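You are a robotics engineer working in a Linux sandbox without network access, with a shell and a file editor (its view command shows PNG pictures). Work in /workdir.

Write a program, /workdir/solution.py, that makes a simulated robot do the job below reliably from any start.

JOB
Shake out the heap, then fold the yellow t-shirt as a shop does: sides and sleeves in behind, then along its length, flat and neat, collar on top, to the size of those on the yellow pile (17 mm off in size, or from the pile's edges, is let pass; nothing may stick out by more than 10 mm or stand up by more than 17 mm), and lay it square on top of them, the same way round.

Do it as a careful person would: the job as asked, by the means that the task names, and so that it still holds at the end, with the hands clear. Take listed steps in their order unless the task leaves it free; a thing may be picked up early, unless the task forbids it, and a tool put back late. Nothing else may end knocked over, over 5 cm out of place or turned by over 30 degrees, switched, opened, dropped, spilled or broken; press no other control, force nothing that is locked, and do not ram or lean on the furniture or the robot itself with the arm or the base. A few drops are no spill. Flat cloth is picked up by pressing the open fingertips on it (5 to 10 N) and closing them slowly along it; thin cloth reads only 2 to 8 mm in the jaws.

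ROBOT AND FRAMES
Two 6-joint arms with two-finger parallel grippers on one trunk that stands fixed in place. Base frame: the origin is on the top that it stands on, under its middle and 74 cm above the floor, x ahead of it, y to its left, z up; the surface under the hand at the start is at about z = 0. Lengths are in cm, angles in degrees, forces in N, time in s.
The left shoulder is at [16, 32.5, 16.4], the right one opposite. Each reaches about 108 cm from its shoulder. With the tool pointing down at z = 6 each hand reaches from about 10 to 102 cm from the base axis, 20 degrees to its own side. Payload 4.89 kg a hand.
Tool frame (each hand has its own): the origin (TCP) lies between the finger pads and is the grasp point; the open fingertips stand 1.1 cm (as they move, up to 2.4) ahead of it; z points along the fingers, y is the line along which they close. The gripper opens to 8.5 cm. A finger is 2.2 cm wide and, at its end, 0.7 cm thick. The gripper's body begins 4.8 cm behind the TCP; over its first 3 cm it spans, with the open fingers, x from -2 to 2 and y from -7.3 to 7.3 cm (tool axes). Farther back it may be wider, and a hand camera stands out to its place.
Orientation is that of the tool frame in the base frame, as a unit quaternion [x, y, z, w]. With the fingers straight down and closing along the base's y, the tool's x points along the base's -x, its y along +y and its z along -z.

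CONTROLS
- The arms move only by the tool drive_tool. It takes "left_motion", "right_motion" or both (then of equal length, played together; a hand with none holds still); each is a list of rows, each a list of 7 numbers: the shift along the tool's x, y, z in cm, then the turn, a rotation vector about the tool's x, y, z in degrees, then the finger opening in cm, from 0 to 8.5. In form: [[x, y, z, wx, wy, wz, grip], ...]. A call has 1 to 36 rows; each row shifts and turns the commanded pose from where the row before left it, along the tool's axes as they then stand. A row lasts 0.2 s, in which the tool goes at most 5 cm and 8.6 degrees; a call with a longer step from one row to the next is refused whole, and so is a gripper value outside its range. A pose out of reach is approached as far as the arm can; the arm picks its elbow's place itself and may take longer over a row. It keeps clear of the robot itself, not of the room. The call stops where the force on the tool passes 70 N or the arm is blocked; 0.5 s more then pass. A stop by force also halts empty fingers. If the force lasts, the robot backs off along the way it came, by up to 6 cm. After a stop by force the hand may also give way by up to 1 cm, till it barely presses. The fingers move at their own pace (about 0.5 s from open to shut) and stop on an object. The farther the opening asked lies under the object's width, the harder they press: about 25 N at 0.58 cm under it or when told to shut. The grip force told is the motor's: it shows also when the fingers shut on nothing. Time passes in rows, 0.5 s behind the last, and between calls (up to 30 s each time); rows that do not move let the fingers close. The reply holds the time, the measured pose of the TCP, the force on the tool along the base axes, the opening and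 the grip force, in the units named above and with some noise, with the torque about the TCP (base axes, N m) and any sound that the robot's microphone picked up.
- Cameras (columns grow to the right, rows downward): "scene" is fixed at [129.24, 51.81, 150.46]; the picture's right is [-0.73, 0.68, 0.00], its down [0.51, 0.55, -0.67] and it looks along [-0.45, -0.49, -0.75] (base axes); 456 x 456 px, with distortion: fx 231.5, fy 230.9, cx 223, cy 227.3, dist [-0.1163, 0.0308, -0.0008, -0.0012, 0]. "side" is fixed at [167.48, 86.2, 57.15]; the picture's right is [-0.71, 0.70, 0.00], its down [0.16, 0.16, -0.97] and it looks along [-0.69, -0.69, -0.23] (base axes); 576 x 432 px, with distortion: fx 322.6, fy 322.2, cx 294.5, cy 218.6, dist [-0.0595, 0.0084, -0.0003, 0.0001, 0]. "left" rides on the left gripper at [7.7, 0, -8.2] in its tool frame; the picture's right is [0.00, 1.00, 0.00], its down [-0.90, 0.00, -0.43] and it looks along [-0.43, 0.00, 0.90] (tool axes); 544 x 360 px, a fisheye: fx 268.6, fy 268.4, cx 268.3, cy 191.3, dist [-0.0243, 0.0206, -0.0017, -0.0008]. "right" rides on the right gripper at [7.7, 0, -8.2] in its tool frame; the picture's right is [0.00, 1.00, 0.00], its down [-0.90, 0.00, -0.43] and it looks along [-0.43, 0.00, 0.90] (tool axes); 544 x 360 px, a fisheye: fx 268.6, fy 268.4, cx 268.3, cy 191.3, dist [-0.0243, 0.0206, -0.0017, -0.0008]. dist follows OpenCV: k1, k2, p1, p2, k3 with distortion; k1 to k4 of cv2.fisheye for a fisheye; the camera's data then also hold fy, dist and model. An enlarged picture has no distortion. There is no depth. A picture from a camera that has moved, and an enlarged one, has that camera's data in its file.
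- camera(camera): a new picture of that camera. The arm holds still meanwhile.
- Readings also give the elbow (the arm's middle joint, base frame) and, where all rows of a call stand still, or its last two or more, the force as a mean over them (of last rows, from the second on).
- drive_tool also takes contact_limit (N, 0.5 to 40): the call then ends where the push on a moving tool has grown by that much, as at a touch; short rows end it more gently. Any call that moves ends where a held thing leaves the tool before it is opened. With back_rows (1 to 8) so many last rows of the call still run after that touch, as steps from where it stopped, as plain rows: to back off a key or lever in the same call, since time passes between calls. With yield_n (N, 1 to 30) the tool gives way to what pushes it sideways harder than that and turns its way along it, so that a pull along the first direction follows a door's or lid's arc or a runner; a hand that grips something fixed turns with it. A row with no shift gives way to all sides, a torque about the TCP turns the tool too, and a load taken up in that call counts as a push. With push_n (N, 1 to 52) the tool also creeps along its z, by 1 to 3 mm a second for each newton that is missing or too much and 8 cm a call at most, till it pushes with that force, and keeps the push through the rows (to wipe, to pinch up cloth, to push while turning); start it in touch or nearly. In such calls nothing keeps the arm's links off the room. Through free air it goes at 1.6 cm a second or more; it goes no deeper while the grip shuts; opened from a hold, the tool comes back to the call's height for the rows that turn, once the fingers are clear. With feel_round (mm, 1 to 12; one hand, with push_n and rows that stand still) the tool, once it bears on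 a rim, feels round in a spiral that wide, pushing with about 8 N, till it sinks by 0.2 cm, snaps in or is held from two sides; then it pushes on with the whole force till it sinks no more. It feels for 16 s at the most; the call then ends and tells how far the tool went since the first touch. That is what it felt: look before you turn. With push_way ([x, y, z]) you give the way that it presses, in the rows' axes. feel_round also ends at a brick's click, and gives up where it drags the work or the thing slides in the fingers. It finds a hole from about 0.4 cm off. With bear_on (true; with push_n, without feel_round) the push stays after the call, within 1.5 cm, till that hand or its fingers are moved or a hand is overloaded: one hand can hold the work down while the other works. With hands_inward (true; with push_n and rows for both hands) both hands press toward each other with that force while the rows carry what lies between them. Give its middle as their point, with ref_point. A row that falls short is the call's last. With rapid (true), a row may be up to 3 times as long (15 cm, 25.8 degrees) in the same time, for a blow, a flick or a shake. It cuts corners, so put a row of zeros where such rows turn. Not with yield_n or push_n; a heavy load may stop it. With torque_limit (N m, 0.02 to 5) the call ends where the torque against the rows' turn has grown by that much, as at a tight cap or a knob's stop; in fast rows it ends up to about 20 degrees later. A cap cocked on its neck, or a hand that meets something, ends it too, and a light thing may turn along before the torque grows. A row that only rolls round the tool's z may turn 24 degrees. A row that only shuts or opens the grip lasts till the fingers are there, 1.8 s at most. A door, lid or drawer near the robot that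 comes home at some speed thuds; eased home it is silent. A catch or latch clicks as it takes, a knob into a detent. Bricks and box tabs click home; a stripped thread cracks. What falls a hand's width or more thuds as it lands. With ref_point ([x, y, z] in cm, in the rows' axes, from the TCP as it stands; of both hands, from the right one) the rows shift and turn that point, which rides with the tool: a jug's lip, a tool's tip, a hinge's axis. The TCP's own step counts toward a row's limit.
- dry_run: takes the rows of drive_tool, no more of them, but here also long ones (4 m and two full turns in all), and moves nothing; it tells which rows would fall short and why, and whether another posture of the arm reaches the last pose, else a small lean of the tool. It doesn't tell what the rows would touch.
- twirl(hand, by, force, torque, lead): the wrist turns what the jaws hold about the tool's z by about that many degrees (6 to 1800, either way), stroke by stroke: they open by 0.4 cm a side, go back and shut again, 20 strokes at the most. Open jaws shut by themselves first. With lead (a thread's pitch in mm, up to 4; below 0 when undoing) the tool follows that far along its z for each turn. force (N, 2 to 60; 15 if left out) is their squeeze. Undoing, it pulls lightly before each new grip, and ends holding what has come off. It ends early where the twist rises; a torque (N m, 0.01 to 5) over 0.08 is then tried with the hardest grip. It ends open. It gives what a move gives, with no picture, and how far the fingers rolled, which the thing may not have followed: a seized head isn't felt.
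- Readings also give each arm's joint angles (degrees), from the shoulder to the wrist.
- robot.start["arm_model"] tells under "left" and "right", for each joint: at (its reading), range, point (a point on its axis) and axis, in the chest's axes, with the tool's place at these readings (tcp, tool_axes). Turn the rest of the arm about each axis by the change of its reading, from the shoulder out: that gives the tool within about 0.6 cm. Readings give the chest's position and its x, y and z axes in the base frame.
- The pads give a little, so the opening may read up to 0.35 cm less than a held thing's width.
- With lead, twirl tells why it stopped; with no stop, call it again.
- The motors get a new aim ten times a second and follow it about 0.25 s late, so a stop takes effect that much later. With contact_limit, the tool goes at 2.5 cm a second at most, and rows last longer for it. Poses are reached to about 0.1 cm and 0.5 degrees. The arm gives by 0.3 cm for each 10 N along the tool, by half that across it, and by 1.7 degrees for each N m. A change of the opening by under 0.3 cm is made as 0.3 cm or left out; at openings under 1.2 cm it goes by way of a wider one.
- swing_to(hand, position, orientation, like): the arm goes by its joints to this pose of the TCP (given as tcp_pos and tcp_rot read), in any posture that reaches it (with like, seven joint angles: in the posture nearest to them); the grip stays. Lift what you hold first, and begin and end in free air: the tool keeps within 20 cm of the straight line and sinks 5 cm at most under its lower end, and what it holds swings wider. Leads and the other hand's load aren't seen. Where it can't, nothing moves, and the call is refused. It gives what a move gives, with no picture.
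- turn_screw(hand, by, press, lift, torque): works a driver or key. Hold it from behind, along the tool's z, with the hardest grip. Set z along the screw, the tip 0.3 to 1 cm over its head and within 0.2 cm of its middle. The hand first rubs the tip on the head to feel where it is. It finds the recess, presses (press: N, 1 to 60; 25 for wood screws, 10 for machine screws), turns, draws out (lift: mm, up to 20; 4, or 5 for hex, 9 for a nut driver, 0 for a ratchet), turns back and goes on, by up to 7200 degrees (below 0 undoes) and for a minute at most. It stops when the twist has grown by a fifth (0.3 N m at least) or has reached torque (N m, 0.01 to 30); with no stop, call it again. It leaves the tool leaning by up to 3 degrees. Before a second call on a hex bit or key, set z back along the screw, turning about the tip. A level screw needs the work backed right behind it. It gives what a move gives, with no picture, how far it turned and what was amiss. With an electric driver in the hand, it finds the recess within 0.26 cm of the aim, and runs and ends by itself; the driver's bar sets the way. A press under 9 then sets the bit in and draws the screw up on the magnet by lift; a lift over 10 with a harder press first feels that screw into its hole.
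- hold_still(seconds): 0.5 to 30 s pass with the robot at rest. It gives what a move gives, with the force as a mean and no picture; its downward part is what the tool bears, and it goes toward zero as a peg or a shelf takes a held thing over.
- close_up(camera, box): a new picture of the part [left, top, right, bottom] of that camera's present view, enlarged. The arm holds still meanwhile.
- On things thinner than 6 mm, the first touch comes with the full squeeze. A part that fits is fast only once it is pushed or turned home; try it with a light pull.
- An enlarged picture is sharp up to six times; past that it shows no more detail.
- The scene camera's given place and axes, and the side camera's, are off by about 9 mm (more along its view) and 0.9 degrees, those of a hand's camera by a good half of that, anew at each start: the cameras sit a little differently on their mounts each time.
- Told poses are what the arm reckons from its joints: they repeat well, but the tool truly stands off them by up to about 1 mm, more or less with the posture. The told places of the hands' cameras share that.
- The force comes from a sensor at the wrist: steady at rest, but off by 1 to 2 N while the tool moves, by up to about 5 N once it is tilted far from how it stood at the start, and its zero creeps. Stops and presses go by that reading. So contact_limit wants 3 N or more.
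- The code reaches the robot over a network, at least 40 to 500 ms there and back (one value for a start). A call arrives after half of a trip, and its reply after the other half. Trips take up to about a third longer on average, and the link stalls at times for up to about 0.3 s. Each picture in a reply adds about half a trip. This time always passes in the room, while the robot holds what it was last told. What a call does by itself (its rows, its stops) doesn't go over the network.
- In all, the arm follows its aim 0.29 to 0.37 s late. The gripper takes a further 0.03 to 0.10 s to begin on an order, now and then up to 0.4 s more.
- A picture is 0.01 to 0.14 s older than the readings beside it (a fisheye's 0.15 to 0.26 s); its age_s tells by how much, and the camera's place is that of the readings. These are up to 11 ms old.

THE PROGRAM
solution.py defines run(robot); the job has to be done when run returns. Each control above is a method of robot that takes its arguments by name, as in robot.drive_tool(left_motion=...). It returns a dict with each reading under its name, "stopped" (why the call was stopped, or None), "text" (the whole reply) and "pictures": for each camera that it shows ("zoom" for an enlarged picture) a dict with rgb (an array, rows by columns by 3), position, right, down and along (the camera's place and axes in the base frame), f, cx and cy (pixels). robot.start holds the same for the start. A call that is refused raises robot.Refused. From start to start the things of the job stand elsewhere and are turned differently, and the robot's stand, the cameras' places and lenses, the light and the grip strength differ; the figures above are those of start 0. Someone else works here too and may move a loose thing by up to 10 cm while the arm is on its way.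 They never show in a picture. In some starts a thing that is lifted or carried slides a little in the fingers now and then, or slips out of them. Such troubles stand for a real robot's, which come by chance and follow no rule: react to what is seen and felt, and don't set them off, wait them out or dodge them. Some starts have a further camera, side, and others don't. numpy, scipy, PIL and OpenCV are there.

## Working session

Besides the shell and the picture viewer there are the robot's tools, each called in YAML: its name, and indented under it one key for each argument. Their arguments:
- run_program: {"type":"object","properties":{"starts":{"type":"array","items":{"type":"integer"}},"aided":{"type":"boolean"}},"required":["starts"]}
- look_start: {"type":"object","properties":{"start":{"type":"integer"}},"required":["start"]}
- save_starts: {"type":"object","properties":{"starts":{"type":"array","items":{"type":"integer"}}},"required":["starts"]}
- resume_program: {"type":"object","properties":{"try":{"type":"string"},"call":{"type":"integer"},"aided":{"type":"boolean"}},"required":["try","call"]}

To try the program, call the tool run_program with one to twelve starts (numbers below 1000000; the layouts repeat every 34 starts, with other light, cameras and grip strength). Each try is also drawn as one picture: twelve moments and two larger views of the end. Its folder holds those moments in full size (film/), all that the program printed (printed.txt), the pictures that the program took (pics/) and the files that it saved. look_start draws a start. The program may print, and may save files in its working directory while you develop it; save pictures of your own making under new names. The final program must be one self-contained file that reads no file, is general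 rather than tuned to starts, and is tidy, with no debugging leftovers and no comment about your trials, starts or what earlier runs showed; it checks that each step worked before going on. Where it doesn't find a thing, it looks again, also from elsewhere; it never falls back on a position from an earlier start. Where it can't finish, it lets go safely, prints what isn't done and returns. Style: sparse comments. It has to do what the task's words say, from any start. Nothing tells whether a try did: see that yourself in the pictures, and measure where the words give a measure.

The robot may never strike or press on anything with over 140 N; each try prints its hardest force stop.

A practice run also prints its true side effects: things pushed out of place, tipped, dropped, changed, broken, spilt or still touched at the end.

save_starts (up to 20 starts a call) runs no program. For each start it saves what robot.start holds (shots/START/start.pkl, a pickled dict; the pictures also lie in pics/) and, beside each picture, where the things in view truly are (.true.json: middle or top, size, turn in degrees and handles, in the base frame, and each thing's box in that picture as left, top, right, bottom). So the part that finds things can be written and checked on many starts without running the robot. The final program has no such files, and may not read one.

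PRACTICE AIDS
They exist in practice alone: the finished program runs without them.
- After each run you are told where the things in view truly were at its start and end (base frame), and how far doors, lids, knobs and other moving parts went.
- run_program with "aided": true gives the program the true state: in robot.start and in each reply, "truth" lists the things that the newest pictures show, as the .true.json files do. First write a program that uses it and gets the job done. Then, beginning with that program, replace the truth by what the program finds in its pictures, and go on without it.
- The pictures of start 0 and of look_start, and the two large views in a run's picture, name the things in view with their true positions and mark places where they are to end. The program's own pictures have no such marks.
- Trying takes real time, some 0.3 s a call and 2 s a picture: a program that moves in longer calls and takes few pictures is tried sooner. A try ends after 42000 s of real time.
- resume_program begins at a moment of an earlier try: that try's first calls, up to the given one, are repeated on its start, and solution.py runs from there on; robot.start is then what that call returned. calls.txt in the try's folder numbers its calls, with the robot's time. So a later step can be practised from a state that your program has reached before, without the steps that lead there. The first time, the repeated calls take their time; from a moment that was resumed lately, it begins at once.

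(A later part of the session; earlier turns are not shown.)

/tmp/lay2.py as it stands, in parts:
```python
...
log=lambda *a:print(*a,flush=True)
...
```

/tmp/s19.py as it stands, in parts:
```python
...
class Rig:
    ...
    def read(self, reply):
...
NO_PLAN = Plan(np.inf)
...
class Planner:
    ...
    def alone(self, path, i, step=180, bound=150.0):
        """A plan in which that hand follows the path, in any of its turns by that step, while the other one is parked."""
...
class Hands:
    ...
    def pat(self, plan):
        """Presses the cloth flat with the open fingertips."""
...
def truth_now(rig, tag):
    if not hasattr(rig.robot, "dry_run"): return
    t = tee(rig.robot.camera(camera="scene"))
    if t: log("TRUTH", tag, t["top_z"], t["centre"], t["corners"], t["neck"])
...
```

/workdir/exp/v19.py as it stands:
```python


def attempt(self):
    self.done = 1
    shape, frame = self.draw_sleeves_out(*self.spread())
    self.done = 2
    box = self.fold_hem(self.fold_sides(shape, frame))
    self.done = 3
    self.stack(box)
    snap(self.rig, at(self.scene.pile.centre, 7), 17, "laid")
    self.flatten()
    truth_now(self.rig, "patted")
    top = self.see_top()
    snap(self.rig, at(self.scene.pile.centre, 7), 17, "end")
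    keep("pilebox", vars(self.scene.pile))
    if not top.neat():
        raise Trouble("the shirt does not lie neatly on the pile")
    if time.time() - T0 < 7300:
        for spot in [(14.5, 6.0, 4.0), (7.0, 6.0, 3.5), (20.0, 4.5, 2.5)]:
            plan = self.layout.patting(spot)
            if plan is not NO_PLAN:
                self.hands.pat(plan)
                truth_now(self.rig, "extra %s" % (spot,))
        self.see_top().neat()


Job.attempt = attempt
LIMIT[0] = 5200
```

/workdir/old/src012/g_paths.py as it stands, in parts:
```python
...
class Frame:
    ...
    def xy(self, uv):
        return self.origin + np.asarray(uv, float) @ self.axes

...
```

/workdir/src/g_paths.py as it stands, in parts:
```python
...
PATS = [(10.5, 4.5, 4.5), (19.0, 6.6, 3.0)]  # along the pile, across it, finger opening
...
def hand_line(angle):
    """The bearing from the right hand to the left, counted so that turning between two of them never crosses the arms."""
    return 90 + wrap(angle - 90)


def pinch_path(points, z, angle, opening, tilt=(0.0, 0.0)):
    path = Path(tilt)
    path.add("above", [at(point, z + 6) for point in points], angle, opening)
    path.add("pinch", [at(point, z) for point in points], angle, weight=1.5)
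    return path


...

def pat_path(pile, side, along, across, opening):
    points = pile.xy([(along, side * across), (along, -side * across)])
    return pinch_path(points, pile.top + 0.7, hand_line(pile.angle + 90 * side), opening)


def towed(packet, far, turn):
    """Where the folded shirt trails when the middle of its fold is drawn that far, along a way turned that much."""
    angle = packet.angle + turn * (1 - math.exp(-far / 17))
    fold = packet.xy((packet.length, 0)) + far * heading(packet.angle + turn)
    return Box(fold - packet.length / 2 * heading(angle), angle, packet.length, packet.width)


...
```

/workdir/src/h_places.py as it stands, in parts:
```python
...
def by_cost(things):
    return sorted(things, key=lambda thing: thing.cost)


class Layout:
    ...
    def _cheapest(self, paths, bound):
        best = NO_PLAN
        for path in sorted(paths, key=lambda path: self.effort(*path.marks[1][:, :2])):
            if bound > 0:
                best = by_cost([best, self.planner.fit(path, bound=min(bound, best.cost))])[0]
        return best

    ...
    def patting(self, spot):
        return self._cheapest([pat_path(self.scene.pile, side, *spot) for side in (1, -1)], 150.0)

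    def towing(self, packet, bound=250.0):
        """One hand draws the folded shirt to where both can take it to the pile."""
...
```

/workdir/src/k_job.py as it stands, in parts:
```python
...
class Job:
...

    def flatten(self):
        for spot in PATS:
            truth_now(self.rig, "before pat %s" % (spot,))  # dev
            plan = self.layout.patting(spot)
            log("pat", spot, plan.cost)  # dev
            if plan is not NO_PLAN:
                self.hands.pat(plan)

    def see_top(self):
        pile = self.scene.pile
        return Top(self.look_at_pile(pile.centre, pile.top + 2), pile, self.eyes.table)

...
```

```bash
cd /workdir; cat src/h_places.py src/j_hands.py src/dev.py
```

```text
# ---------------------------------------------------------------- choosing where to work

def edge_spots(outline):
    return np.concatenate([np.linspace(a, b, 5)[1:] for a, b in zip(outline, np.roll(outline, -1, axis=0))])


def mirrored(half):
    return np.concatenate([half, np.array(half[::-1]) * [1, -1]])


def by_cost(things):
    return sorted(things, key=lambda thing: thing.cost)


class Layout:
    """Ranks the places on the table for laying the shirt out and for folding it."""

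    def __init__(self, planner):
        self.planner, self.scene, self.arms = planner, planner.scene, planner.rig.arms
        self.grid, self.missed = Grid((15, 0), 92, 4.0), []
        self.ease = {z: [self._ease(arm, z) for arm in self.arms] for z in (0.0, HANG)}
        spots = MAP.points()[::5, ::5, :2][self.scene.free[::5, ::5] > 10]
        self.angles = np.tile(np.arange(0, 360, 15), len(spots))
        self.centres = np.repeat(spots, 24, axis=0)
        ways = np.stack([np.cos(np.radians(self.angles)), np.sin(np.radians(self.angles))], -1)
        self.axes = np.stack([ways, ways[:, ::-1] * [-1, 1]], 1)
        self.pile_ways = {side: self._pile_way(side) for side in (1, -1)}
        self.pile_sides = {side: way[0] for side, way in self.pile_ways.items()}
        self.folding = self._folding_zone()
        self.opening = self._opening_places(1) + self._opening_places(-1)
        self.lines = self._line_places(0) + self._line_places(1)
        brief = lambda lays: [(l.end.round().tolist(), round(bearing(l.way)), l.side, round(float(l.cost), 1)) for l in by_cost(lays)[:10]]  # dev
        log("layout", self.behind, self.bound, self.pile_ways, "\n  folding", {k: brief(v) for k, v in self.folding.items()}, "\n  opening", brief(self.opening), "\n  lines", brief(self.lines))  # dev

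    def _ease(self, arm, z):
        tips = self.grid.points(z)[:, :, None]
        leans = np.array([size * heading(way) for size in (25, 50) for way in range(0, 360, 45)] + [(0, 0)])
        states = np.zeros((*tips.shape[:2], len(leans), 7))
        states[..., 3] = np.degrees(np.arctan2(tips[..., 1] - arm.base[1], tips[..., 0] - arm.base[0]))
        states[..., 4:6] = leans
        rots = rotations(states)
        room = arm.solve(tips - REACH * rots[..., 2], rots)[2]
        return np.minimum((strain(room) + (leans ** 2).sum(1) / 700).min(-1), 100)

    def _ring(self, left, right):
        return np.stack([self.arms[0].base[:2] + 0 * left, left, right, self.arms[1].base[:2] + 0 * right], -2)

    def _crossing(self, left, right):
        ring = self._ring(left, right)
        return 0.08 * np.maximum(0, 15 - segment_gaps(ring[..., None, :2, :], ring[..., None, 2:, :])[..., 0, 0]) ** 2

    def effort(self, left, right, z=0.0):
        """A quick guess at the cost of having the hands at these places."""
        return sum(self.grid.sample(ease, tip) for ease, tip in zip(self.ease[z], (left, right))) + self._crossing(left, right)

    def is_behind(self, left, right):
        """Whether the arms and the cloth between these places pass behind the mast."""
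        ring = self._ring(left, right)
        return wrap(np.diff(np.degrees(np.arctan2(ring[..., 1], ring[..., 0] - MAST_X)))).sum(-1) > 0

    def _xy(self, u, v):
        """That spot of the shirt for every candidate place."""
        return self.centres + np.array([u - LENGTH / 2, v]) @ self.axes

    def _holding(self, left, right, z=0.0):
        """The effort of a hold from which the cloth can be carried within the chosen zone."""
        spots = self._xy(*left), self._xy(*right)
        return self.effort(*spots, z) + 300 * (self.is_behind(*spots) != self.behind)

    def _pair(self, u, v):
        return self.effort(self._xy(u, v), self._xy(u, -v))

    def _crowding(self, outline):
        ring = np.array([self._xy(*uv) for uv in edge_spots(outline)])
        margin, apart = (np.min([MAP.sample(room, spots) for spots in ring], axis=0) for room in (self.scene.free, self.scene.apart))
        return 0.25 * (np.maximum(0, 5 - margin) ** 2 + np.maximum(0, 6 - apart) ** 2) + 10 * np.maximum(0, -margin) + 1e3 * (margin < -5)

    def _sweep(self, u, gap):
        """The cost of the mast being in the way of cloth that is laid out toward u."""
        beyond = np.abs(np.einsum("kij,kj->ki", self.axes, self._xy(u - LAY_BACK / 2, 0))) - [LAY_BACK / 2, gap / 2]
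        return 3 * np.maximum(0, 2.5 - beyond.max(-1)) ** 2

    def _laying(self, u, side, gap):
        return sum(self._holding((along, side * gap / 2), (along, -side * gap / 2), z) for along, z in ((u - LAY_BACK, HANG), (u, 0.0)))

    def _best(self, costs, count):
        """The cheapest candidates that differ from one another."""
        costs, chosen, apart = costs.copy(), [], 7.0 if count < 20 else 3.0
        while len(chosen) < count and costs.min() < self.bound:
            k = costs.argmin()
            chosen.append(k)
            costs[(np.linalg.norm(self.centres - self.centres[k], axis=1) < apart) & (np.abs(wrap(self.angles - self.angles[k])) < 3 * apart)] = np.inf
        return chosen

    def _pile_way(self, side):
        """The cost of laying the shirt on the pile, with the run-up and the narrowing of the hold that it takes."""
        pile, best = self.scene.pile, (np.inf, 6.0, 0.0)
        for extra, run_up, narrower in ((0, 6.0, 0.0), (4, 3.0, 0.0), (12, 3.0, 2.0), (20, 3.0, 4.0)):
            if extra < best[0]:
                packet = Box(pile.centre, pile.angle, pile.length - 0.5, pile.width - narrower)
                best = min(best, (extra + self.planner.fit(pile_keys(Path(), pile, side, packet, run_up)).cost, run_up, narrower))
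        return best

    def _folding_zone(self):
        """Folding places before the mast; on a cramped table, the cheaper ones of a longer search before and behind it."""
        found = []
        for self.behind, self.bound, self.tries in ((False, 120.0, 12), (False, 300.0, 45), (True, 300.0, 45)):
            places = {side: self._folding_places(side) for side in (1, -1)}
            found += [(lay.cost, self.behind, places) for lay in places[1] + places[-1]]
            if found and self.bound < 300:
                break
        if not found:
            raise Trouble("there is no room to fold the shirt")
        _, self.behind, places = min(found, key=lambda entry: entry[0])
        return places

    def _folding_places(self, side):
        """Lays, with the left hand on that side, after which the shirt can be folded and taken to the pile."""
        pile, crowding = self.scene.pile, self._crowding(OUTLINE - [[2, 0]] * (OUTLINE[:, :1] < 5))
        costs = crowding + self._laying(HEM_GRIP[0], side, HEM_SPAN) + self._sweep(HEM_GRIP[0], HEM_SPAN)
        for flap in (1, -1):
            spots = [[self._xy(u, flap * across) for u, across in (grip, (grip[0], pile.width - grip[1]))] for grip in SIDE_GRIPS]
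            costs += np.minimum(*(sum(self.effort(*pair) for pair in zip(*spots[::order])) for order in (1, -1)))
        costs += np.min([self._pair(LENGTH - 1, 7.7 * s) + self._pair(3 + draw, 7.7 * s) + 5 * draw for s in (1, -1) for draw in DRAWS], axis=0)
        if not self.behind:
            costs += np.minimum(*(self._pair(pile.length - 2, 7.7 * s) + cost - min(self.pile_sides.values()) for s, cost in self.pile_sides.items()))
        lays = []
        for k in self._best(costs, self.tries):
            frame = Frame(self._xy(0, 0)[k], self.angles[k])
            lay = Lay(frame.xy((HEM_GRIP[0] - 1.3, 0)), frame.angle, side, crowding[k])
            bound = min([self.bound] + [other.cost + (20 if self.tries < 20 else 10) for other in lays])
            lay.cost += self.planner.fit(lay.finish(Path(), HEM_SPAN), bound=bound).cost
            if lay.cost < bound:
                lay.cost += self._hem_pinch(frame, side, 25.0)
                lay.cost += self.folding_cost(frame, bound - lay.cost)
            if lay.cost < bound:
                lays.append(lay)
        return lays

    def _hem_pinch(self, frame, side, most):
        points = frame.xy(HEM_GRIP * [[1, side], [1, -side]])
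        plan = self.planner.fit(pinch_path(points, 0.0, hand_line(frame.angle + 90 * side), 2.7), bound=most)
        return min(most, plan.cost + 3 * self._crossing(*points))

    def _opening_places(self, side):
        """Lays by the tips, after which the hem can be taken to a folding place whichever face is up."""
        crowding = self._crowding(mirrored([(LENGTH - 32, 17), (LENGTH - 8, 17), (LENGTH, SLEEVE_SPAN / 2 + 2)]))
        least = min(lay.cost for lay in self.folding[1] + self.folding[-1])
        folding = {s: min([lay.cost - least for lay in lays], default=100.0) for s, lays in self.folding.items()}

        def onward(pinch):
            return sum(np.minimum(*(pinch[s] + folding[s * face] for s in (1, -1))) for face in (1, -1)) / 2

        costs = crowding + onward({s: 1.5 * self._holding((LENGTH - 28, -s * 14), (LENGTH - 28, s * 14)) for s in (1, -1)})
        lays = []
        for k in self._best(costs + self._laying(LENGTH, side, SLEEVE_SPAN) + self._sweep(LENGTH, SLEEVE_SPAN), self.tries):
            lay = Lay(self._xy(LENGTH, 0)[k], self.angles[k], side, crowding[k])
            lay.cost += self.planner.fit(lay.finish(Path(), SLEEVE_SPAN), bound=self.bound).cost
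            if lay.cost < np.inf:
                frames = [Frame(lay.end + ahead * lay.way, self.angles[k] + 180) for ahead in (10, 15)]
                lay.cost += onward({s: sum(self._hem_pinch(frame, s, 100.0) for frame in frames) / 2 for s in (1, -1)})
                lays.append(lay)
        return lays

    def _line_places(self, i):
        """Lays by that hand alone, after which both hands can take the two ends."""
        costs = self._crowding(mirrored([(LENGTH - 46, 8), (LENGTH, 8)]))
        costs += np.minimum(*(self._holding(*[(LENGTH - 40, 0), (LENGTH, 0)][::order]) for order in (1, -1)))
        reach = sum(self.grid.sample(self.ease[z][i], self._xy(u, 0)) for u, z in ((LENGTH - LAY_BACK, HANG), (LENGTH, 0.0)))
        lays = []
        for k in self._best(costs + reach + self._sweep(LENGTH, 14), 8):
            lay = Lay(self._xy(LENGTH, 0)[k], self.angles[k], 1, costs[k], i)
            lay.cost += self.planner.alone(lay.finish(Path(), 0), i).cost
            lays += [lay] if lay.cost < np.inf else []
        return lays

    def folding_cost(self, frame, bound):
        pile, least, cost = self.scene.pile, min(self.pile_sides.values()), 0.0
        for flap in (1, -1):
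            cost += self.side_fold(frame, SIDE_GRIPS * [1, flap], 1.5, bound - cost).cost
        fold = self.hem_fold(Box(frame.xy((LENGTH / 2, 0)), frame.angle, LENGTH, pile.width - 0.8), bound - cost)
        cost += fold.cost - least
        return cost + (self.towing if self.behind else self.placing)(fold.outcome, bound - cost).cost if cost < bound else np.inf

    def _cheapest(self, paths, bound):
        best = NO_PLAN
        for path in sorted(paths, key=lambda path: self.effort(*path.marks[1][:, :2])):
            if bound > 0:
                best = by_cost([best, self.planner.fit(path, bound=min(bound, best.cost))])[0]
        return best

    def _trespass(self, *outlines):
        """How far these outlines go beyond the free part of the table, and how far into what stands on it."""
        spots = np.concatenate([edge_spots(outline) for outline in outlines])
        return np.array([-MAP.sample(room, spots).min() for room in (self.scene.free, self.scene.apart)])

    def tug(self, frame, grips, shift, bound=250.0):
        """Shifts the flat shirt by a sleeve and a hem corner."""
        lines = {order: hand_line(frame.angle + 90 - 90 * order) for order in (1, -1)}
        return self._cheapest([drag_path(frame.xy(grips[::-order]), line, shift @ frame.axes) for order, line in lines.items()], bound)

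    def tug_reach(self, frame):
        """How far across there is room to draw the shirt, and to draw it back."""
        costs = {0: 200.0}
        for across in (7, -7, 4.5, -4.5):
            aside, grips = Frame(frame.xy((0, across)), frame.angle), SIDE_GRIPS * [1, np.sign(across)]
            if (self._trespass(aside.xy(OUTLINE)) < [7, 1]).all():
                there, back = self.tug(frame, grips, (0, across), 100.0), self.tug(aside, grips * [1, -1], (0, -across), 100.0)
                costs[across] = there.cost + back.cost - 10 * abs(across)
        log("tugs", costs)  # dev
        return min(costs, key=costs.get)

    def side_fold(self, frame, grips, level, bound=250.0):
        return self._cheapest([side_fold_path(frame, grips, self.scene.pile.width, level, order) for order in (1, -1)], bound)

    def hem_fold(self, strip, bound=250.0, depth=1.1):
        """Folds the hem up to the collar, drawing the strip along first if the hands have no room there."""
        best, crease = NO_PLAN, max(self.scene.pile.length + 0.5, strip.length / 2)
        for draw in DRAWS:
            plan = self._cheapest([hem_fold_path(strip, crease, side, draw, depth) for side in (1, -1)], min(bound, best.cost) - 5 * draw)
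            if plan is not NO_PLAN:
                best, plan.cost = plan, plan.cost + 5 * draw
                best.outcome = Box(strip.xy((draw + crease / 2, 0)), strip.angle, crease - 1, strip.width + 0.6)
        return best

    def placing(self, packet, bound=250.0):
        sides = [side for side, cost in self.pile_sides.items() if cost < bound] or [1, -1]
        ways = [(side, *self.pile_ways[side][1:]) for side in sides]
        return self._cheapest([place_path(packet.narrowed(by), self.scene.pile, side, run_up) for side, run_up, by in ways], bound)

    def patting(self, spot):
        return self._cheapest([pat_path(self.scene.pile, side, *spot) for side in (1, -1)], 150.0)

    def towing(self, packet, bound=250.0):
        """One hand draws the folded shirt to where both can take it to the pile."""
        ways, best = [], NO_PLAN
        for far, turn in itertools.product(range(6, 70, 6), range(-48, 49, 3)):
            goal, passed = towed(packet, far, turn), [towed(packet, gone, turn).corners() for gone in np.linspace(0, far, 7)[1:]]
            grips = {side: grips_of(goal, goal.length - 2, side)[0] for side in (1, -1)}
            guess = min(self.effort(*grips[s]) + 300 * self.is_behind(*grips[s]) + cost for s, cost in self.pile_sides.items())
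            overhang, overlap = self._trespass(*passed)
            if guess < bound and overhang < 0.5 and overlap < 0:
                extra = far / 20 + abs(turn) / 10 + 2 * max(0, overlap + 3.5) ** 2
                ways.append((guess + extra, extra, far, turn, goal))
        for guess, extra, far, turn, goal in sorted(ways, key=lambda way: way[0])[:20]:
            if guess + 3 < best.cost:
                plan = by_cost(self.planner.alone(tow_path(packet, far, turn), i, bound=60) for i in (0, 1))[0]
                cost = plan.cost + extra + (self.placing(goal, min(bound, best.cost)).cost if plan is not NO_PLAN else 0)
                if cost < min(bound, best.cost):
                    best, plan.cost, plan.outcome = plan, cost, goal
        return best

    def spreading(self, options, opening, gap, twists):
        """The cheapest of the options (the two hands' grips, lays), as a plan whose outcome is its lay."""
        best, tries = NO_PLAN, []
        for points, lays in options:
            line = hand_line(bearing(points[0] - points[1]))
            if lays and self.is_behind(*points) == self.behind and sum(dist(points, pair) < 4 for pair in self.missed) < 2:
                pinches = self.planner.plans(pinch_path(points, 0.0, line, opening), twists, 100.0)[:3]
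                tries += [(pinches[0].cost + lay.cost + abs(lay.line - line) / 90, points, lay, pinches) for lay in lays if pinches]
        for least, points, lay, pinches in sorted(tries, key=lambda entry: entry[0])[:8]:
            if least < best.cost:
                pairs = [pinch.twists for pinch in pinches] if len(twists) > 4 else twists
                plan = self.planner.fit(lay.path_from(points, 0.0, opening, gap), pairs, min(self.bound + 30, best.cost - lay.cost))
                if plan.cost + lay.cost < best.cost:
                    best, plan.cost, plan.outcome = plan, plan.cost + lay.cost, lay
        return best

    def trailing(self, points, z):
        """One hand pinches the first of these spots that it can, and lays the cloth out in a line."""
        for point, lay in itertools.product(points, by_cost(self.lines)[:6]):
            plan = self.planner.alone(lay.path_from(np.array([point, point]), z, 3.0, 0), lay.hand, 30)
            if plan is not NO_PLAN:
                plan.outcome = lay
                return plan
        raise Trouble("the shirt is out of reach")

    def setting_down(self, i, place):
        """That hand lays what it holds at that place out in a line."""
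        lays = [lay for lay in self.lines if lay.hand == i]
        for lay in sorted(lays, key=lambda lay: lay.cost + dist(lay.top, place) / 3):
            plan = self.planner.alone(lay.finish(Path(), 0), i)
            if plan is not NO_PLAN:
                plan.outcome = lay
                return plan
        return NO_PLAN


# ---------------------------------------------------------------- carrying out plans

PRESS, STIFFNESS = 7.3, 33.0


class Hands:
    """Pinches cloth and takes it through a plan's stages."""

    def __init__(self, rig):
        self.rig, self.used = rig, np.array([True, True])

    def holding(self, least=0.1):
        return np.array([least < self.rig.width(i) < 2.2 and self.rig.state[i, 6] == 0 for i in (0, 1)])

    def press(self, goal):
        """Presses the fingertips down; tells whether they met nothing well above the goal."""
        rig, level = self.rig, goal[:, 2].copy()
        zero = np.array([rig.force(i)[2] for i in (0, 1)])
        for _ in range(8):
            rig.follow([goal], contact_limit=12)
            push = np.array([rig.force(i)[2] for i in (0, 1)]) - zero
            say(rig, "press %s" % push.round(1))  # dev
            if ((push > 4) & (rig.state[:, 2] > level + 3)).any():
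                return False
            off = self.used & (np.abs(push - PRESS) > 3.3)
            if not off.any():
                break
            heights = np.where(push < 1.5, np.minimum(goal[:, 2], rig.state[:, 2] - 0.3), rig.state[:, 2] + (push - PRESS) / STIFFNESS)
            goal = rig.state.copy()
            goal[off, 2] = np.maximum(heights, level - 0.8)[off]
        return True

    def approach(self, plan):
        self.used = plan.used
        self.rig.travel(*plan.states[0])
        plan.states[..., 3] += 360 * np.round((self.rig.state[:, 3] - plan.states[0, :, 3]) / 360)

    def pinch(self, plan, inward=None, least=0.14):
        """Presses the open fingertips on the cloth and closes them along it; tells whether the hands hold it."""
        try:
            self.approach(plan)
        except Trouble as trouble:
            print("Not pinched:", trouble)
            return False
        rig, opening, goal = self.rig, plan["above"][..., 6].min(), plan["pinch"][0]
        goal[:, 6] = opening
        goal[:, 2] += 0.4 * np.sin(np.radians(np.hypot(goal[:, 4], goal[:, 5]))) - 0.08
        if self.press(goal):
            rows = self.closing(opening) if inward is None else self.gathering(opening, inward)
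            rows[-2::-2, :, :4] += [(*0.11 * heading(yaw), 0, 1.0) for yaw in rig.state[:, 3]]
            rig.play(rows)
            say(rig, "pinched")  # dev
            if self.holding(least)[self.used].all():
                return True
        self.let_go()
        return False

    def closing(self, opening):
        rows = np.repeat(self.rig.state[None], 4, axis=0)
        rows[..., 6] = opening * np.array([0.72, 0.45, 0.2, 0])[:, None]
        return rows

    def gathering(self, opening, inward):
        """Rows in which the inner finger stays put on the cloth while the outer one pushes its edge up."""
        gaps, across = np.linspace(opening, 0.8, 7), rotations(self.rig.state)[..., 1]
        rows = np.repeat(self.rig.state[None], len(gaps), axis=0)
        rows[..., :3] += (opening - np.r_[gaps[1:], 0.8])[:, None, None] / 2 * across * np.sign(across[:, :2] @ inward)[:, None]
        rows[..., 6] = np.r_[gaps[:-1], 0][:, None]
        return rows

    def check_hold(self):
        if not self.holding()[self.used].all():
            raise Trouble("the shirt slipped out of a hand")

    def move(self, keys, step=4.6, firm=False):
        """Follows the keys; where the cloth slips out of a hand, it goes on unless the hold has to be firm."""
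        rig = self.rig
        way = rows = densify(np.concatenate([rig.state[None], keys]), step)
        for _ in range(4):
            stopped = rig.play(rows)
            say(rig, "moved")  # dev
            if firm:
                self.check_hold()
            if stopped and "left the tool" not in stopped:
                break
            if np.abs(way[-1] - rig.state)[:, :3].max() < 1.5:
                return
            reached = np.abs(way - rig.state)[..., :3].sum((1, 2)).argmin()
            rows = densify(np.concatenate([rig.state[None], way[min(reached + 1, len(way) - 1):]]))
        raise Trouble("the arms were stopped on their way")

    def amend(self, plan, stage, change):
        """Changes the plan from that stage on by as much of the change as the arms have room for."""
        later = plan.states[np.flatnonzero(plan.stages == stage)[0]:]
        shares = [share for share in (0.25, 0.5, 0.75, 1) if self.rig.room(densify(later + share * change, 2.0)).min() > 2.6]
        later += max(shares, default=0) * change

    def stretch(self, plan, most):
        """Moves the hands apart till the cloth is taut, and fits the rest of the plan to that."""
        rig, planned = self.rig, plan["stretch"][-1]
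        left, right = fingertips(planned)
        apart = np.array([[1], [-1]]) * np.r_[unit(left - right), 0, 0, 0, 0] / 2
        widest = max([extra for extra in np.linspace(0, most, 7) if rig.room(planned + extra * apart) > 2.8], default=0)
        rig.follow([planned + widest * apart], contact_limit=4)
        say(rig, "stretched")  # dev
        self.check_hold()
        log("gap", round(dist(*fingertips(rig.state)) - 0.9, 1))  # dev
        self.amend(plan, "shake", (dist(*fingertips(rig.state)) - 0.9 - dist(left, right)) * apart)

    def shake(self, plan):
        down, up = plan["shake"]
        self.move([up], firm=True)
        self.rig.follow([down, down, up, up, down, down, up], step=14, turn=24, rapid=True)
        say(self.rig, "shaken")  # dev
        self.check_hold()

    def lay_out(self, plan, by_hem=False):
        """Lifts the pinched cloth and lays it out; two hands draw it taut first, and shake it unless they hold its hem."""
        self.move(plan["lift"], firm=True)
        if self.used.all():
            self.stretch(plan, 3.8 if by_hem else 9.0)
            if not by_hem:
                self.shake(plan)
        self.lay_down(plan)

    def lay_down(self, plan):
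        self.move(np.concatenate([plan["shake"][-1:], plan["lay"]]), step=3, firm=True)
        self.release(plan)

    def lay_on_pile(self, plan, way):
        """Lays the folded shirt down once it hangs still; a thicker bite has taken up more of its length."""
        bite = np.clip((self.rig.width(0) + self.rig.width(1)) / 2 - 0.78, -0.1, 0.25)
        self.amend(plan, "lay", np.r_[-5 * bite * way, np.zeros(5)])
        self.move(plan["lift"], step=3.2, firm=True)
        self.rig.settle(1.5)
        self.check_hold()
        self.move(plan["lay"], step=3.2)
        self.withdraw(plan)

    def pat(self, plan):
        """Presses the cloth flat with the open fingertips."""
        self.approach(plan)
        above, goal = plan["above"][0], plan["pinch"][0]
        goal[:, 6] = above[:, 6]
        self.rig.follow([goal], contact_limit=10)
        say(self.rig, "patted")  # dev
        self.rig.follow([above], step=2)

    def release(self, plan):
        """Parts the fingers a little and wipes them off the cloth."""
        opened = plan["open"][-1]
        self.rig.follow([opened, opened, plan["wipe"][-1], plan["rise"][-1]], step=1.2 * np.array([1, 1, 1, 3.8]))
        say(self.rig, "released")  # dev

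    def withdraw(self, plan):
        """Draws the lower finger out from under the fold while the upper one lifts off it."""
        rig, opened = self.rig, plan["open"][-1]
        opened[:, 2] = rig.state[:, 2] + 2.8 * np.abs(rotations(opened)[:, 2, 1])
        rows = np.linspace(rig.state, opened, 9)[1:]
        rows[..., 6] = np.linspace(0.8, opened[:, 6], 8)
        rig.play(np.concatenate([rows, densify(np.array([opened, opened, plan["rise"][-1]]), 2.0)]))
        say(rig, "released")  # dev

    def let_go(self):
        """Opens the fingers, low down if they hold cloth, and lifts them clear."""
        rig = self.rig
        if self.holding().any():
            rig.follow([[changed(state, z=min(state[2], 10)) for state in rig.state]], contact_limit=8)
        opened = np.array([changed(state, (0, 0, 0.3), grip=max(state[6], 4.0)) for state in rig.state])
        rig.follow([opened, [changed(state, z=max(state[2], 14)) for state in opened]], step=[0.11, 4.6])


import pickle, time
T0 = time.time()
COUNT = [0]
def keep(name, obj):
    COUNT[0] += 1
    with open("k%03d_%s.pkl" % (COUNT[0], name), "wb") as f: pickle.dump(obj, f)
def log(*a):
    with open("log.txt", "a") as f: print(*a, file=f)
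def say(rig, tag):
    L = rig.reply
    log(tag, "t=%.1f real=%.0f" % (L["clock"], time.time() - T0), *[f"{h[0]}:{L[h+'_tcp_pos']} F{L[h+'_wrist_force']} w{L[h+'_width']}" for h in HANDS], L["stopped"] or "")
def tee(rep):
    for t in rep.get("truth", []):
        if t["name"] == "yellow t-shirt": return t
TAG = ["x"]
def tell(rep):
    t = tee(rep)
    if t: log("   ", COUNT[0], TAG[0], t["own_corners"], t["neck"], t["lies_open"], t["top_z"], "real=%.0f" % (time.time() - T0))
class Budget(Exception): pass
def budget():
    if time.time() - T0 > LIMIT[0]: raise Budget()
LIMIT = [3000]
CAMS = {}
KEYS = {(41, 59, 28, 39, 5, 34): 0, (40, 49, 28, 39, 5, 32): 1, (56, 3, 30, 51, -50, 27): 2, (52, 58, 37, 39, 2, 32): 3, (41, 60, 29, 39, 4, 30): 4, (40, 45, 36, 39, 2, 36): 5, (41, 52, 34, 47, 1, 29): 6, (44, 55, 31, 46, 9, 31): 7, (40, 46, 36, 39, 5, 35): 8, (54, 14, 33, 59, -49, 34): 9, (42, 55, 35, 39, 4, 34): 10, (56, 7, 29, 47, -46, 31): 11, (41, 54, 29, 47, 2, 30): 12, (39, 54, 32, 56, 2, 31): 13, (60, 2, 30, 54, -47, 35): 14, (54, 57, 26, 47, 8, 36): 15, (47, 1, 27, 45, -34, 37): 16, (46, 11, 37, 58, -37, 35): 17, (45, 61, 30, 38, 7, 37): 18, (55, 10, 28, 48, -36, 35): 19, (44, 56, 30, 39, 5, 33): 20, (55, 11, 27, 56, -36, 34): 21, (44, 60, 27, 39, 3, 36): 22, (37, 55, 27, 39, 2, 35): 23, (45, 52, 28, 39, 3, 36): 24, (55, 10, 32, 60, -51, 34): 25, (42, 58, 34, 47, 3, 32): 26, (46, 62, 29, 47, 1, 27): 27, (42, 60, 31, 46, 9, 30): 28, (56, 6, 37, 55, -33, 35): 29, (44, 51, 28, 39, 5, 37): 30, (47, 63, 29, 39, 3, 35): 31, (52, 56, 35, 39, 0, 36): 32, (39, 52, 32, 47, 9, 32): 33}
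def which(robot):
    k = np.array(robot.start['left_tcp_pos'] + robot.start['right_tcp_pos'])
    return min(KEYS.items(), key=lambda e: dist(e[0], k))[1]

VARIANTS = {}
def setup(robot):
    log("start", which(robot))
def snap(rig, point, half, tag):
    if "side" not in rig.robot.start["pictures"] or not hasattr(rig.robot, "dry_run"): return
    v = View(rig.robot.start["pictures"]["side"]); c = v.pixels(point); r = half * v.focal[0] / dist(v.place, point)
    try:
        rep = rig.robot.close_up(camera="side", box=np.clip([c - r, c + r], 0, v.clear.shape[::-1]).round().astype(int).ravel().tolist())
    except rig.robot.Refused as e: return log("snap refused", e)
    keep("side-" + tag, dict(pic=rep["pictures"]["zoom"], truth=rep.get("truth"))); TAG0 = TAG[0]; TAG[0] = tag; tell(rep); TAG[0] = TAG0

def truth_now(rig, tag):
    if not hasattr(rig.robot, "dry_run"): return
    t = tee(rig.robot.camera(camera="scene"))
    if t: log("TRUTH", tag, t["top_z"], t["centre"], t["corners"], t["neck"])
```

```bash
cd /workdir; python - <<'E'
import re
p='src/g_paths.py'; s=open(p).read()
old=s[s.index("def pat_path("):s.index("def towed(")]
new='''def pat_path(pile, along, across, opening):
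    points = pile.xy([(along, v) for v in across])
    return pinch_path(points, pile.top + 0.7, hand_line(pile.angle + 90 * np.sign(across[0])), opening)


'''
s=s.replace(old,new); open(p,'w').write(s)
p='src/h_places.py'; s=open(p).read()
old=s[s.index("    def patting("):s.index("    def towing(")]
new='''    def patting(self, along, across, opening):
        """Plans that press two spots across the pile's top, at once or else one after the other."""
        pile, sides = self.scene.pile, (across, -across)
        plans = [self._cheapest([pat_path(pile, along, (v, -v), opening) for v in sides], 60.0)]
        if plans[0] is NO_PLAN:
            plans = [by_cost(self.planner.alone(pat_path(pile, along, (v, v), opening), i) for i in (0, 1))[0] for v in sides]
        return [plan for plan in plans if plan is not NO_PLAN]

'''
s=s.replace(old,new); open(p,'w').write(s)
p='src/k_job.py'; s=open(p).read()
old=s[s.index("    def flatten("):s.index("    def see_top(")]
new='''    def flatten(self):
        for spot in PATS:
            truth_now(self.rig, "before pat %s" % (spot,))  # dev
            for plan in self.layout.patting(*spot):
                log("pat", spot, round(plan.cost, 1), plan.used)  # dev
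                self.hands.pat(plan)

'''
s=s.replace(old,new); open(p,'w').write(s)
p='exp/v19.py'; s=open(p).read()
s=s.replace('''            plan = self.layout.patting(spot)
            if plan is not NO_PLAN:
                self.hands.pat(plan)
                truth_now(self.rig, "extra %s" % (spot,))
''','''            for plan in self.layout.patting(*spot):
                self.hands.pat(plan)
            truth_now(self.rig, "extra %s" % (spot,))
''')
open(p,'w').write(s)
E
cat /tmp/lay2.py; cat tools/scn.py; cat /tmp/allfake.sh
```

```text
exec(open('/workdir/tools/scn.py').read())
log=lambda *a:print(*a,flush=True)
for s in map(int,sys.argv[1:]):
    rig,sc,T=scene_of(s); t=time.time(); print('==',s)
    try: L=Layout(Planner(rig,sc))
    except Trouble as e: print(e)
    print('time',time.time()-t,flush=True)
exec(open('/workdir/tools/lib.py').read())
TB=ld('/tmp/TB.pkl');TH=ld('/tmp/TH.pkl')
HANDSET={28:dict(centre=[4.5,-20,4],yaw=-90),32:dict(centre=[10.5,-21,4],yaw=-108)}
def truth(s):
    T={'pile':HANDSET[s]} if s in HANDSET else {}
    for f in glob.glob(f'/workdir/shots/{s}/pics/*.true.json'):
        for t in json.load(open(f))['things']:
            if t['name']=='yellow t-shirt': T['shirt']=t
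            if t['name']=='folded yellow t-shirt' and t['centre'][2]>3: T['pile']=t
    return T
def scene_of(s):
    T=truth(s); st=ld(f'/workdir/shots/{s}/start.pkl')
    class R: start=st
    rig=Rig(R); c=np.array(T['shirt']['centre'][:2])
    k=min(SURVEYS,key=lambda k:dist(truth(k)['shirt']['centre'][:2],c))
    p=T['pile']; sc=Scene(rig,MAP.fill(TB[k]),TH[k][1],Box(np.array(p["centre"][:2]),p["yaw"]+270,22.9,18.9,5.0))
    return rig,sc,T
def show(pl,rig):
    if pl.states is None: return 'none'
    L=pl.states[...,4:6]; n=np.linalg.norm(L,axis=-1)
    return 'cost %.1f tw %s pinch %s max %s end %s room %.1f'%(pl.cost,pl.twists,L[1].round().tolist(),n.max(0).round(),L[-4].round().tolist(),rig.room(densify(pl.states)).min())
def parts(arm,st):
    rot=rotations(st); j,l,r=arm.solve(st[:3],rot)
    own=segment_gaps(l[:3],l[5:])-LINK_RADII[:3,None]-LINK_RADII[5:]
    hand=segment_gaps(l[4:5],l[8:])-LINK_RADII[4]-LINK_RADII[8:]
    mast=segment_gaps(MAST,l[2:])-MAST_RADII[:,None]-LINK_RADII[2:]
    a=np.unravel_index(own.argmin(),own.shape); m=np.unravel_index(mast.argmin(),mast.shape)
    return 'r%.1f j%s own%d-%d %.1f hand %.1f mast%d-%d %.1f'%(r,j.round().astype(int),a[0],a[1]+5,own.min(),hand.min(),m[0],m[1]+2,mast.min()),l
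def explain(rig,pl):
    for st,g in zip(pl.states,pl.stages):
        a,b=parts(rig.arms[0],st[0]),parts(rig.arms[1],st[1]); G=segment_gaps(a[1],b[1])-LINK_RADII[:,None]-LINK_RADII
        print(g,st[0,:6].round().astype(int),a[0],'|',st[1,:6].round().astype(int),b[0],'| gap %.1f'%G.min(),[int(x) for x in np.unravel_index(G.argmin(),G.shape)])
def loose(pl,path,twists=FLIPS):
    """best plan regardless of clearance"""
    coarse=np.broadcast_to(LEANS,(len(path.marks),*LEANS.shape)); best=None
    for pair in twists:
        cost,chain=pl.together([pl.options(i,path,pair[i],coarse) for i in (0,1)],1e9)
        fine=[pl.options(i,path,pair[i],LEANS[chain[i]][:,None]+NUDGES) for i in (0,1)]; cost,chain=pl.together(fine,1e9)
        st=np.stack([side[0][np.arange(len(p)),p] for side,p in zip(fine,chain)],1)
        if best is None or cost<best.cost: best=Plan(cost,st,path.stages,pair)
    return best
#!/bin/bash
# usage: allfake.sh SOL starts...
export OMP_NUM_THREADS=1 SOL=$1; shift; cd /workdir; mkdir -p /tmp/fake
printf "%s\n" "$@" | xargs -P 2 -I{} sh -c 'timeout 2400 python tools/sim.py {} > /tmp/fake/{}.txt 2>&1'
```

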